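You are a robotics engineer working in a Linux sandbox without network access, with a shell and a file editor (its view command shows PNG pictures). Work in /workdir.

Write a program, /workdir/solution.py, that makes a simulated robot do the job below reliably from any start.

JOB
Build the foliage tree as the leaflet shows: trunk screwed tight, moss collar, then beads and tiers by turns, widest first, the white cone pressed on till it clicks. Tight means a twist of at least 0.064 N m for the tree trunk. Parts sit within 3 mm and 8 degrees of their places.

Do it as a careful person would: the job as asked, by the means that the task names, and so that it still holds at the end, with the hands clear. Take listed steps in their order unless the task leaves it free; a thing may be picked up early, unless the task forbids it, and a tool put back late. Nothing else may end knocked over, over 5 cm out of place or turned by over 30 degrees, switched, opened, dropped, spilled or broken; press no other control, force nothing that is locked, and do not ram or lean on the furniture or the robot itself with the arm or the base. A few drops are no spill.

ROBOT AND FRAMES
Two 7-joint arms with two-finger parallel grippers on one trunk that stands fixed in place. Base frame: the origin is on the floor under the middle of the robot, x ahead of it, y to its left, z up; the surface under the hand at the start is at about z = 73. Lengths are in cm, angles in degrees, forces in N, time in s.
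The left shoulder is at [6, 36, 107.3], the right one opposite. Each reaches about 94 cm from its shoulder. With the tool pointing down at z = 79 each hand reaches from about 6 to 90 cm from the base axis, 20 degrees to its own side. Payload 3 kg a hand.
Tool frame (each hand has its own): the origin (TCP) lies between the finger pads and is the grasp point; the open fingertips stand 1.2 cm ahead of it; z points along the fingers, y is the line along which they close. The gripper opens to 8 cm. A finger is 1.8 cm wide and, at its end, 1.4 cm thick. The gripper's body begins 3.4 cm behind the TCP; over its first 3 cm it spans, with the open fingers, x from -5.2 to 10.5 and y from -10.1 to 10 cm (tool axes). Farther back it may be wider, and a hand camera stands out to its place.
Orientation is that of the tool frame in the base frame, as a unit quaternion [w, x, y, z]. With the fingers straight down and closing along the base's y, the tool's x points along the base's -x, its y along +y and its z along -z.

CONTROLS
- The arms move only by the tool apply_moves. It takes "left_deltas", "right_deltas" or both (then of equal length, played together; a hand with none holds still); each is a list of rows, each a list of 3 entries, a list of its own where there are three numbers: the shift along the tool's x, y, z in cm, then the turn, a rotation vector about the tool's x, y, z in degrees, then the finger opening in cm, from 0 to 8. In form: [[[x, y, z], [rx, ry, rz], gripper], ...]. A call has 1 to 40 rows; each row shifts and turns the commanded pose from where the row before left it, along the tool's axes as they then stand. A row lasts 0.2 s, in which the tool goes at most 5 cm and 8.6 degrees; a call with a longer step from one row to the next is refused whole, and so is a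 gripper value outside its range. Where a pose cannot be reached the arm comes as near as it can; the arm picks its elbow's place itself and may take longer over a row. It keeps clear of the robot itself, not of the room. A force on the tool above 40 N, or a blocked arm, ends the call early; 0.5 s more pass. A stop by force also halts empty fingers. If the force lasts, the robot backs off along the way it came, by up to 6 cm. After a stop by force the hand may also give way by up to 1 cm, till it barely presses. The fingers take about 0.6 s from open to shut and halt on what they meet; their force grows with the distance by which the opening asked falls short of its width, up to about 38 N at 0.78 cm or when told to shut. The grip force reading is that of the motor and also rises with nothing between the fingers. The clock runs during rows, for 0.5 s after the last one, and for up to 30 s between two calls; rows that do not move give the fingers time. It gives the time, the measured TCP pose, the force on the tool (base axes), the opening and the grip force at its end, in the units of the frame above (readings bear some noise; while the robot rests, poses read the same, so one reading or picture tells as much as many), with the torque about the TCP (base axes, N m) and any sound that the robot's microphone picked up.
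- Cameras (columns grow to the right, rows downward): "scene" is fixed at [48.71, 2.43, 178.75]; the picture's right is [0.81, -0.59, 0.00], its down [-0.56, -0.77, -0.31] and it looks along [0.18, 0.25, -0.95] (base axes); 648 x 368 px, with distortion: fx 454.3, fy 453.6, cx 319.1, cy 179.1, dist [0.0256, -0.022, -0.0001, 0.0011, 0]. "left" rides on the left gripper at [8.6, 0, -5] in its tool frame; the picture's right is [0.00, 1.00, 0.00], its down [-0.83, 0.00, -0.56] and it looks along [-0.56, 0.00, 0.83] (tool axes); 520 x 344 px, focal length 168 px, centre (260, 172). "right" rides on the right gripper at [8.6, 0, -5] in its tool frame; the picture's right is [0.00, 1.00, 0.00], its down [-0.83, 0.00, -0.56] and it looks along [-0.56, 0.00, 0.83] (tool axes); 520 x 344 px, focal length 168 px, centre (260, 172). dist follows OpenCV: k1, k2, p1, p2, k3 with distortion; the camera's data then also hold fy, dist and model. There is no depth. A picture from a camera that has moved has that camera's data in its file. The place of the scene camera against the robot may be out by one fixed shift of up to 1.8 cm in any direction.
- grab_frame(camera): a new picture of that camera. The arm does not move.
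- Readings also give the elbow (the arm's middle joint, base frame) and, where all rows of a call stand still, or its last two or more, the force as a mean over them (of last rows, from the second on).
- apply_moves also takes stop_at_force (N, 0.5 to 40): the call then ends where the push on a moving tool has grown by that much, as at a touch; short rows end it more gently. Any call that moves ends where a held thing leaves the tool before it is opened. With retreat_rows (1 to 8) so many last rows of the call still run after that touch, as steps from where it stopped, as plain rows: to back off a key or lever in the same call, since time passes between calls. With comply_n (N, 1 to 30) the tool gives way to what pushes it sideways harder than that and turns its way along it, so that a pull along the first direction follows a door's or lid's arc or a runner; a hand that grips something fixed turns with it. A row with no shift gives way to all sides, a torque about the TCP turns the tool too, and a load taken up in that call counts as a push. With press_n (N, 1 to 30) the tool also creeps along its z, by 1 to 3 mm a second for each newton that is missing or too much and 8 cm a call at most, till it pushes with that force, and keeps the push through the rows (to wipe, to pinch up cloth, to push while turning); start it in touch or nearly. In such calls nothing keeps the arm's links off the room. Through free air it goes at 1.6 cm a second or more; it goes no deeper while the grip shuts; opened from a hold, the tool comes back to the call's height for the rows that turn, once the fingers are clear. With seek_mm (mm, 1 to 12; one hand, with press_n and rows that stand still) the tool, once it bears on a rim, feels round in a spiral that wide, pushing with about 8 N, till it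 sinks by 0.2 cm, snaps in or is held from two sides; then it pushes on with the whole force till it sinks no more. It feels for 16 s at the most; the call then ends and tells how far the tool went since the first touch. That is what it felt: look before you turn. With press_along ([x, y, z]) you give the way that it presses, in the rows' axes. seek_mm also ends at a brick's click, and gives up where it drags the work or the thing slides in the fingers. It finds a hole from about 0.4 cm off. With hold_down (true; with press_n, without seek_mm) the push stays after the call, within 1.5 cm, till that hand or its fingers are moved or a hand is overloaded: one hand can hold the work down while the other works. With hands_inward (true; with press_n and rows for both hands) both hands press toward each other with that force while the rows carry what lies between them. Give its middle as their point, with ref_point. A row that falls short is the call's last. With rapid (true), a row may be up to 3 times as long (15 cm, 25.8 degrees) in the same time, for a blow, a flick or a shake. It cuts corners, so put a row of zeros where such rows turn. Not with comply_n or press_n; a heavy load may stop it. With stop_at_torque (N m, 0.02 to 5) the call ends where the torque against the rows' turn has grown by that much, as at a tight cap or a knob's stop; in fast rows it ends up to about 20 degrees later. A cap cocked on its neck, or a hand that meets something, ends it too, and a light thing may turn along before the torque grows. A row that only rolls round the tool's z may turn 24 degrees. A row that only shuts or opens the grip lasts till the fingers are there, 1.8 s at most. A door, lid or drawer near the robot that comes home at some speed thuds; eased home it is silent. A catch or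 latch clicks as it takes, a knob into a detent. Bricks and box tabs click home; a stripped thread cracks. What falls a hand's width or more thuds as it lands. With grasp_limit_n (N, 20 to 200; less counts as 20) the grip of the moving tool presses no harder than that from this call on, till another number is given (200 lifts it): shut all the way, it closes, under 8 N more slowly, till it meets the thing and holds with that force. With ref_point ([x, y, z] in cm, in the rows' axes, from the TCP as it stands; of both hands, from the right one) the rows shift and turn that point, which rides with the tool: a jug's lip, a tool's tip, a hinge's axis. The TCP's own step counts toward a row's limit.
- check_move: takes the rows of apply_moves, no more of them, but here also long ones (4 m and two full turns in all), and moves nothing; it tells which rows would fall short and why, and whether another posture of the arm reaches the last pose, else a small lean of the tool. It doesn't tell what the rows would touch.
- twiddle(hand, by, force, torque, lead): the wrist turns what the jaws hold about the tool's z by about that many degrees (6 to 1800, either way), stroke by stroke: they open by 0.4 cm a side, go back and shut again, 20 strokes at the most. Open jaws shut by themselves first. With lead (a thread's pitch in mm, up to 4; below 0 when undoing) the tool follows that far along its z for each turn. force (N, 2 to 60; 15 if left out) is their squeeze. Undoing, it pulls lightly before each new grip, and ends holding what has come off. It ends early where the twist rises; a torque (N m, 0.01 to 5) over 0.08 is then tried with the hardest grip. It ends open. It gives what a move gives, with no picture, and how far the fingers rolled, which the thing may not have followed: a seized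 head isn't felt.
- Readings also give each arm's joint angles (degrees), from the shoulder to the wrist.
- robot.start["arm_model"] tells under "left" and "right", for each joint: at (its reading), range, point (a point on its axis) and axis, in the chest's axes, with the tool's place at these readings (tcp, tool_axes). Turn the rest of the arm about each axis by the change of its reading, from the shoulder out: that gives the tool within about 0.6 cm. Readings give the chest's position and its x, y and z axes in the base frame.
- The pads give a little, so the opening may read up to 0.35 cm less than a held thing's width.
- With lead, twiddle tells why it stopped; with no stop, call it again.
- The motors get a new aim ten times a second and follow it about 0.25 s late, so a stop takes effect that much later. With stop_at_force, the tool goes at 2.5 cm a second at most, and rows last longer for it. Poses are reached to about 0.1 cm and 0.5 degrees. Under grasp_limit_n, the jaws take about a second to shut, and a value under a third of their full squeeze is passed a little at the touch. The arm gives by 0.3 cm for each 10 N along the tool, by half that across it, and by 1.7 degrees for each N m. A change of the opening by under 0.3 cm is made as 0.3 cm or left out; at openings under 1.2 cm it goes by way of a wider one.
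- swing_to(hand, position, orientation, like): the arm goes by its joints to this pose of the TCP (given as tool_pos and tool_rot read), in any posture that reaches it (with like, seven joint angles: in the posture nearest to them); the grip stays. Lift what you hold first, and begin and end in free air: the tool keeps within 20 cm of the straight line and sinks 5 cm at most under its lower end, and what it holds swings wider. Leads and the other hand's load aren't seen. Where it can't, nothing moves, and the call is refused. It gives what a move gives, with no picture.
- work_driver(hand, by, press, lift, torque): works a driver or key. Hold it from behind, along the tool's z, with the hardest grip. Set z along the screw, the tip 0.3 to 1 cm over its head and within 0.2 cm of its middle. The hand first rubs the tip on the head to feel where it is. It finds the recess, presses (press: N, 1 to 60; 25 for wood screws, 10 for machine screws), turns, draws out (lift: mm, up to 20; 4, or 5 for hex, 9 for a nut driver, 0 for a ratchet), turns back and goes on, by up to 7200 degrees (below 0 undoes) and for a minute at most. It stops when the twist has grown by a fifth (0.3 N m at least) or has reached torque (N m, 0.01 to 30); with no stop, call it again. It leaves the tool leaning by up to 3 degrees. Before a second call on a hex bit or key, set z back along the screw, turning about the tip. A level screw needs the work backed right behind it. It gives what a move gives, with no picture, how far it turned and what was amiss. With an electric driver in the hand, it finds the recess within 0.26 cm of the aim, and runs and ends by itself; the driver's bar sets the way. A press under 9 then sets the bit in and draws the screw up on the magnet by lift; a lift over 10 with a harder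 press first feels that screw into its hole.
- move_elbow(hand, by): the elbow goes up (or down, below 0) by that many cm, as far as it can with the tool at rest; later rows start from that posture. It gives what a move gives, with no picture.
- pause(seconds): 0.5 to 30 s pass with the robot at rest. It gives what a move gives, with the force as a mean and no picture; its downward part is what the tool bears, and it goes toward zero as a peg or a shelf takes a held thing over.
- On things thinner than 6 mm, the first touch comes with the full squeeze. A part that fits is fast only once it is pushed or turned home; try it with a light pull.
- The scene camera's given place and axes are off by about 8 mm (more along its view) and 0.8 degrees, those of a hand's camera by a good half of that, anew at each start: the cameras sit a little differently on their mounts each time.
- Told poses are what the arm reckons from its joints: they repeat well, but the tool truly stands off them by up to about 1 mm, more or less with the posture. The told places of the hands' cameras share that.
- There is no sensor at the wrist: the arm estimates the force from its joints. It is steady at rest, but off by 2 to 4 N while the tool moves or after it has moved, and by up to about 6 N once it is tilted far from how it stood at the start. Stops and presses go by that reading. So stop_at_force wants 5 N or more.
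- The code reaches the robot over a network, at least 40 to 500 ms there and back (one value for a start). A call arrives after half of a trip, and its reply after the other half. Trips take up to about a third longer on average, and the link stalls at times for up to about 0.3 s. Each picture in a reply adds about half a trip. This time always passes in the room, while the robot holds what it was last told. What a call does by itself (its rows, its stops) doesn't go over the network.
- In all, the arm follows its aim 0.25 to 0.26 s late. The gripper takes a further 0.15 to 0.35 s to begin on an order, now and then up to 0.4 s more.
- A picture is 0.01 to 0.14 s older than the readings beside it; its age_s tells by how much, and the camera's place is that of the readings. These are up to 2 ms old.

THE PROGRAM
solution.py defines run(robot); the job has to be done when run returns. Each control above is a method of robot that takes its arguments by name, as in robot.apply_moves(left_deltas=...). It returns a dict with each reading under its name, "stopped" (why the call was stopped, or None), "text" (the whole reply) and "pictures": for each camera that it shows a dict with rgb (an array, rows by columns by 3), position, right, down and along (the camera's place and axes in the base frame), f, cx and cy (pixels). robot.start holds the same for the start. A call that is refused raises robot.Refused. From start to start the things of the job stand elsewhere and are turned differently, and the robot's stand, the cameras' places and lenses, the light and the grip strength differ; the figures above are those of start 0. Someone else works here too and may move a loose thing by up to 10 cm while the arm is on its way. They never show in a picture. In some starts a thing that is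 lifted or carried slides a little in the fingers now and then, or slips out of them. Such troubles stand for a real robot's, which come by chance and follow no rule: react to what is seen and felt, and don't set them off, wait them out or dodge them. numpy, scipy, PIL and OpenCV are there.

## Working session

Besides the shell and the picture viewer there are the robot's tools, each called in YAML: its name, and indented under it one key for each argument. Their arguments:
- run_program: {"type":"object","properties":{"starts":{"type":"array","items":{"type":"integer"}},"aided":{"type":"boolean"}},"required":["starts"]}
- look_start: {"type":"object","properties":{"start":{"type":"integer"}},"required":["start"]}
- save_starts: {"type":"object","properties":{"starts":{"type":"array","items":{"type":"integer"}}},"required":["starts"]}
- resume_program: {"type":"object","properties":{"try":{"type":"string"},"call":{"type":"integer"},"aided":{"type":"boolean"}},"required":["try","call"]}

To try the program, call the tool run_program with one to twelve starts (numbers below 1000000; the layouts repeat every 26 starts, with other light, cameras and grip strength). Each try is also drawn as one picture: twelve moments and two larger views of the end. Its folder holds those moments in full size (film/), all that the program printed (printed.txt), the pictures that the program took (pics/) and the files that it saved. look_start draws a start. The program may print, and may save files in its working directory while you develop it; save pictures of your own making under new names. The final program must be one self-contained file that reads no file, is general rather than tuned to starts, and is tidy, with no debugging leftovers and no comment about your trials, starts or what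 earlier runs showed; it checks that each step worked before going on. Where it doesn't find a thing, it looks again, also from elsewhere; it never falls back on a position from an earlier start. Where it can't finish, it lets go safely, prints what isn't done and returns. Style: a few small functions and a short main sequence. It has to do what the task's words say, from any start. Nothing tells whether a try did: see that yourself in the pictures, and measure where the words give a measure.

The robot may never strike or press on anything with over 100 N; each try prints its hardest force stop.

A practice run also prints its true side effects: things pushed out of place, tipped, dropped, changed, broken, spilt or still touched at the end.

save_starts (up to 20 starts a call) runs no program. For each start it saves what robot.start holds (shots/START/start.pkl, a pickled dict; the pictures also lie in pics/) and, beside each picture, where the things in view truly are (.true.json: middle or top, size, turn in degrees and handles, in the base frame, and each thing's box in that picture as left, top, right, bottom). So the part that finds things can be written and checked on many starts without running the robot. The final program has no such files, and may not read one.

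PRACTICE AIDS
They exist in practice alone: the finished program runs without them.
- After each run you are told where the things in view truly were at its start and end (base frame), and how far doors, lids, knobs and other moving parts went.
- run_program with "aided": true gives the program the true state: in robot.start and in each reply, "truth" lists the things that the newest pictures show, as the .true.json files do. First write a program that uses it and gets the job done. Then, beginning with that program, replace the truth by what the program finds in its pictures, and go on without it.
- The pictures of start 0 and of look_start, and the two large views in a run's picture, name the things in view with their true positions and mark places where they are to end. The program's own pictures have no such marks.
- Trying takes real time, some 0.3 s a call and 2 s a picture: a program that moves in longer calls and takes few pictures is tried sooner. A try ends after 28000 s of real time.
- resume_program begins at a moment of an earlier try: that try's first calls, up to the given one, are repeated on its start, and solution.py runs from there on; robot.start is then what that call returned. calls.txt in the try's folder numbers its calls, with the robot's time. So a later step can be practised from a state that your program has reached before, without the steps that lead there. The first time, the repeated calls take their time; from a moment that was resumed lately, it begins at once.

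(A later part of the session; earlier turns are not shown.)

View /workdir/pics/v.png

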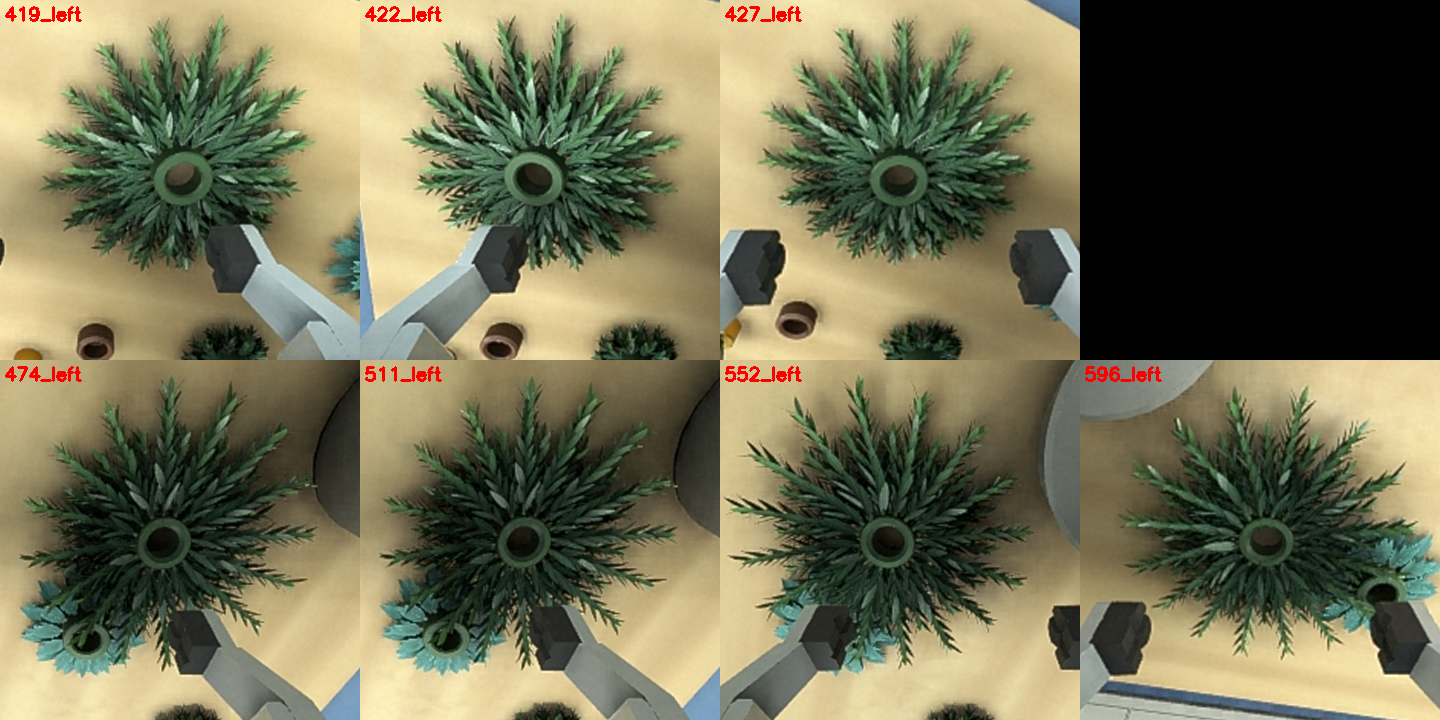

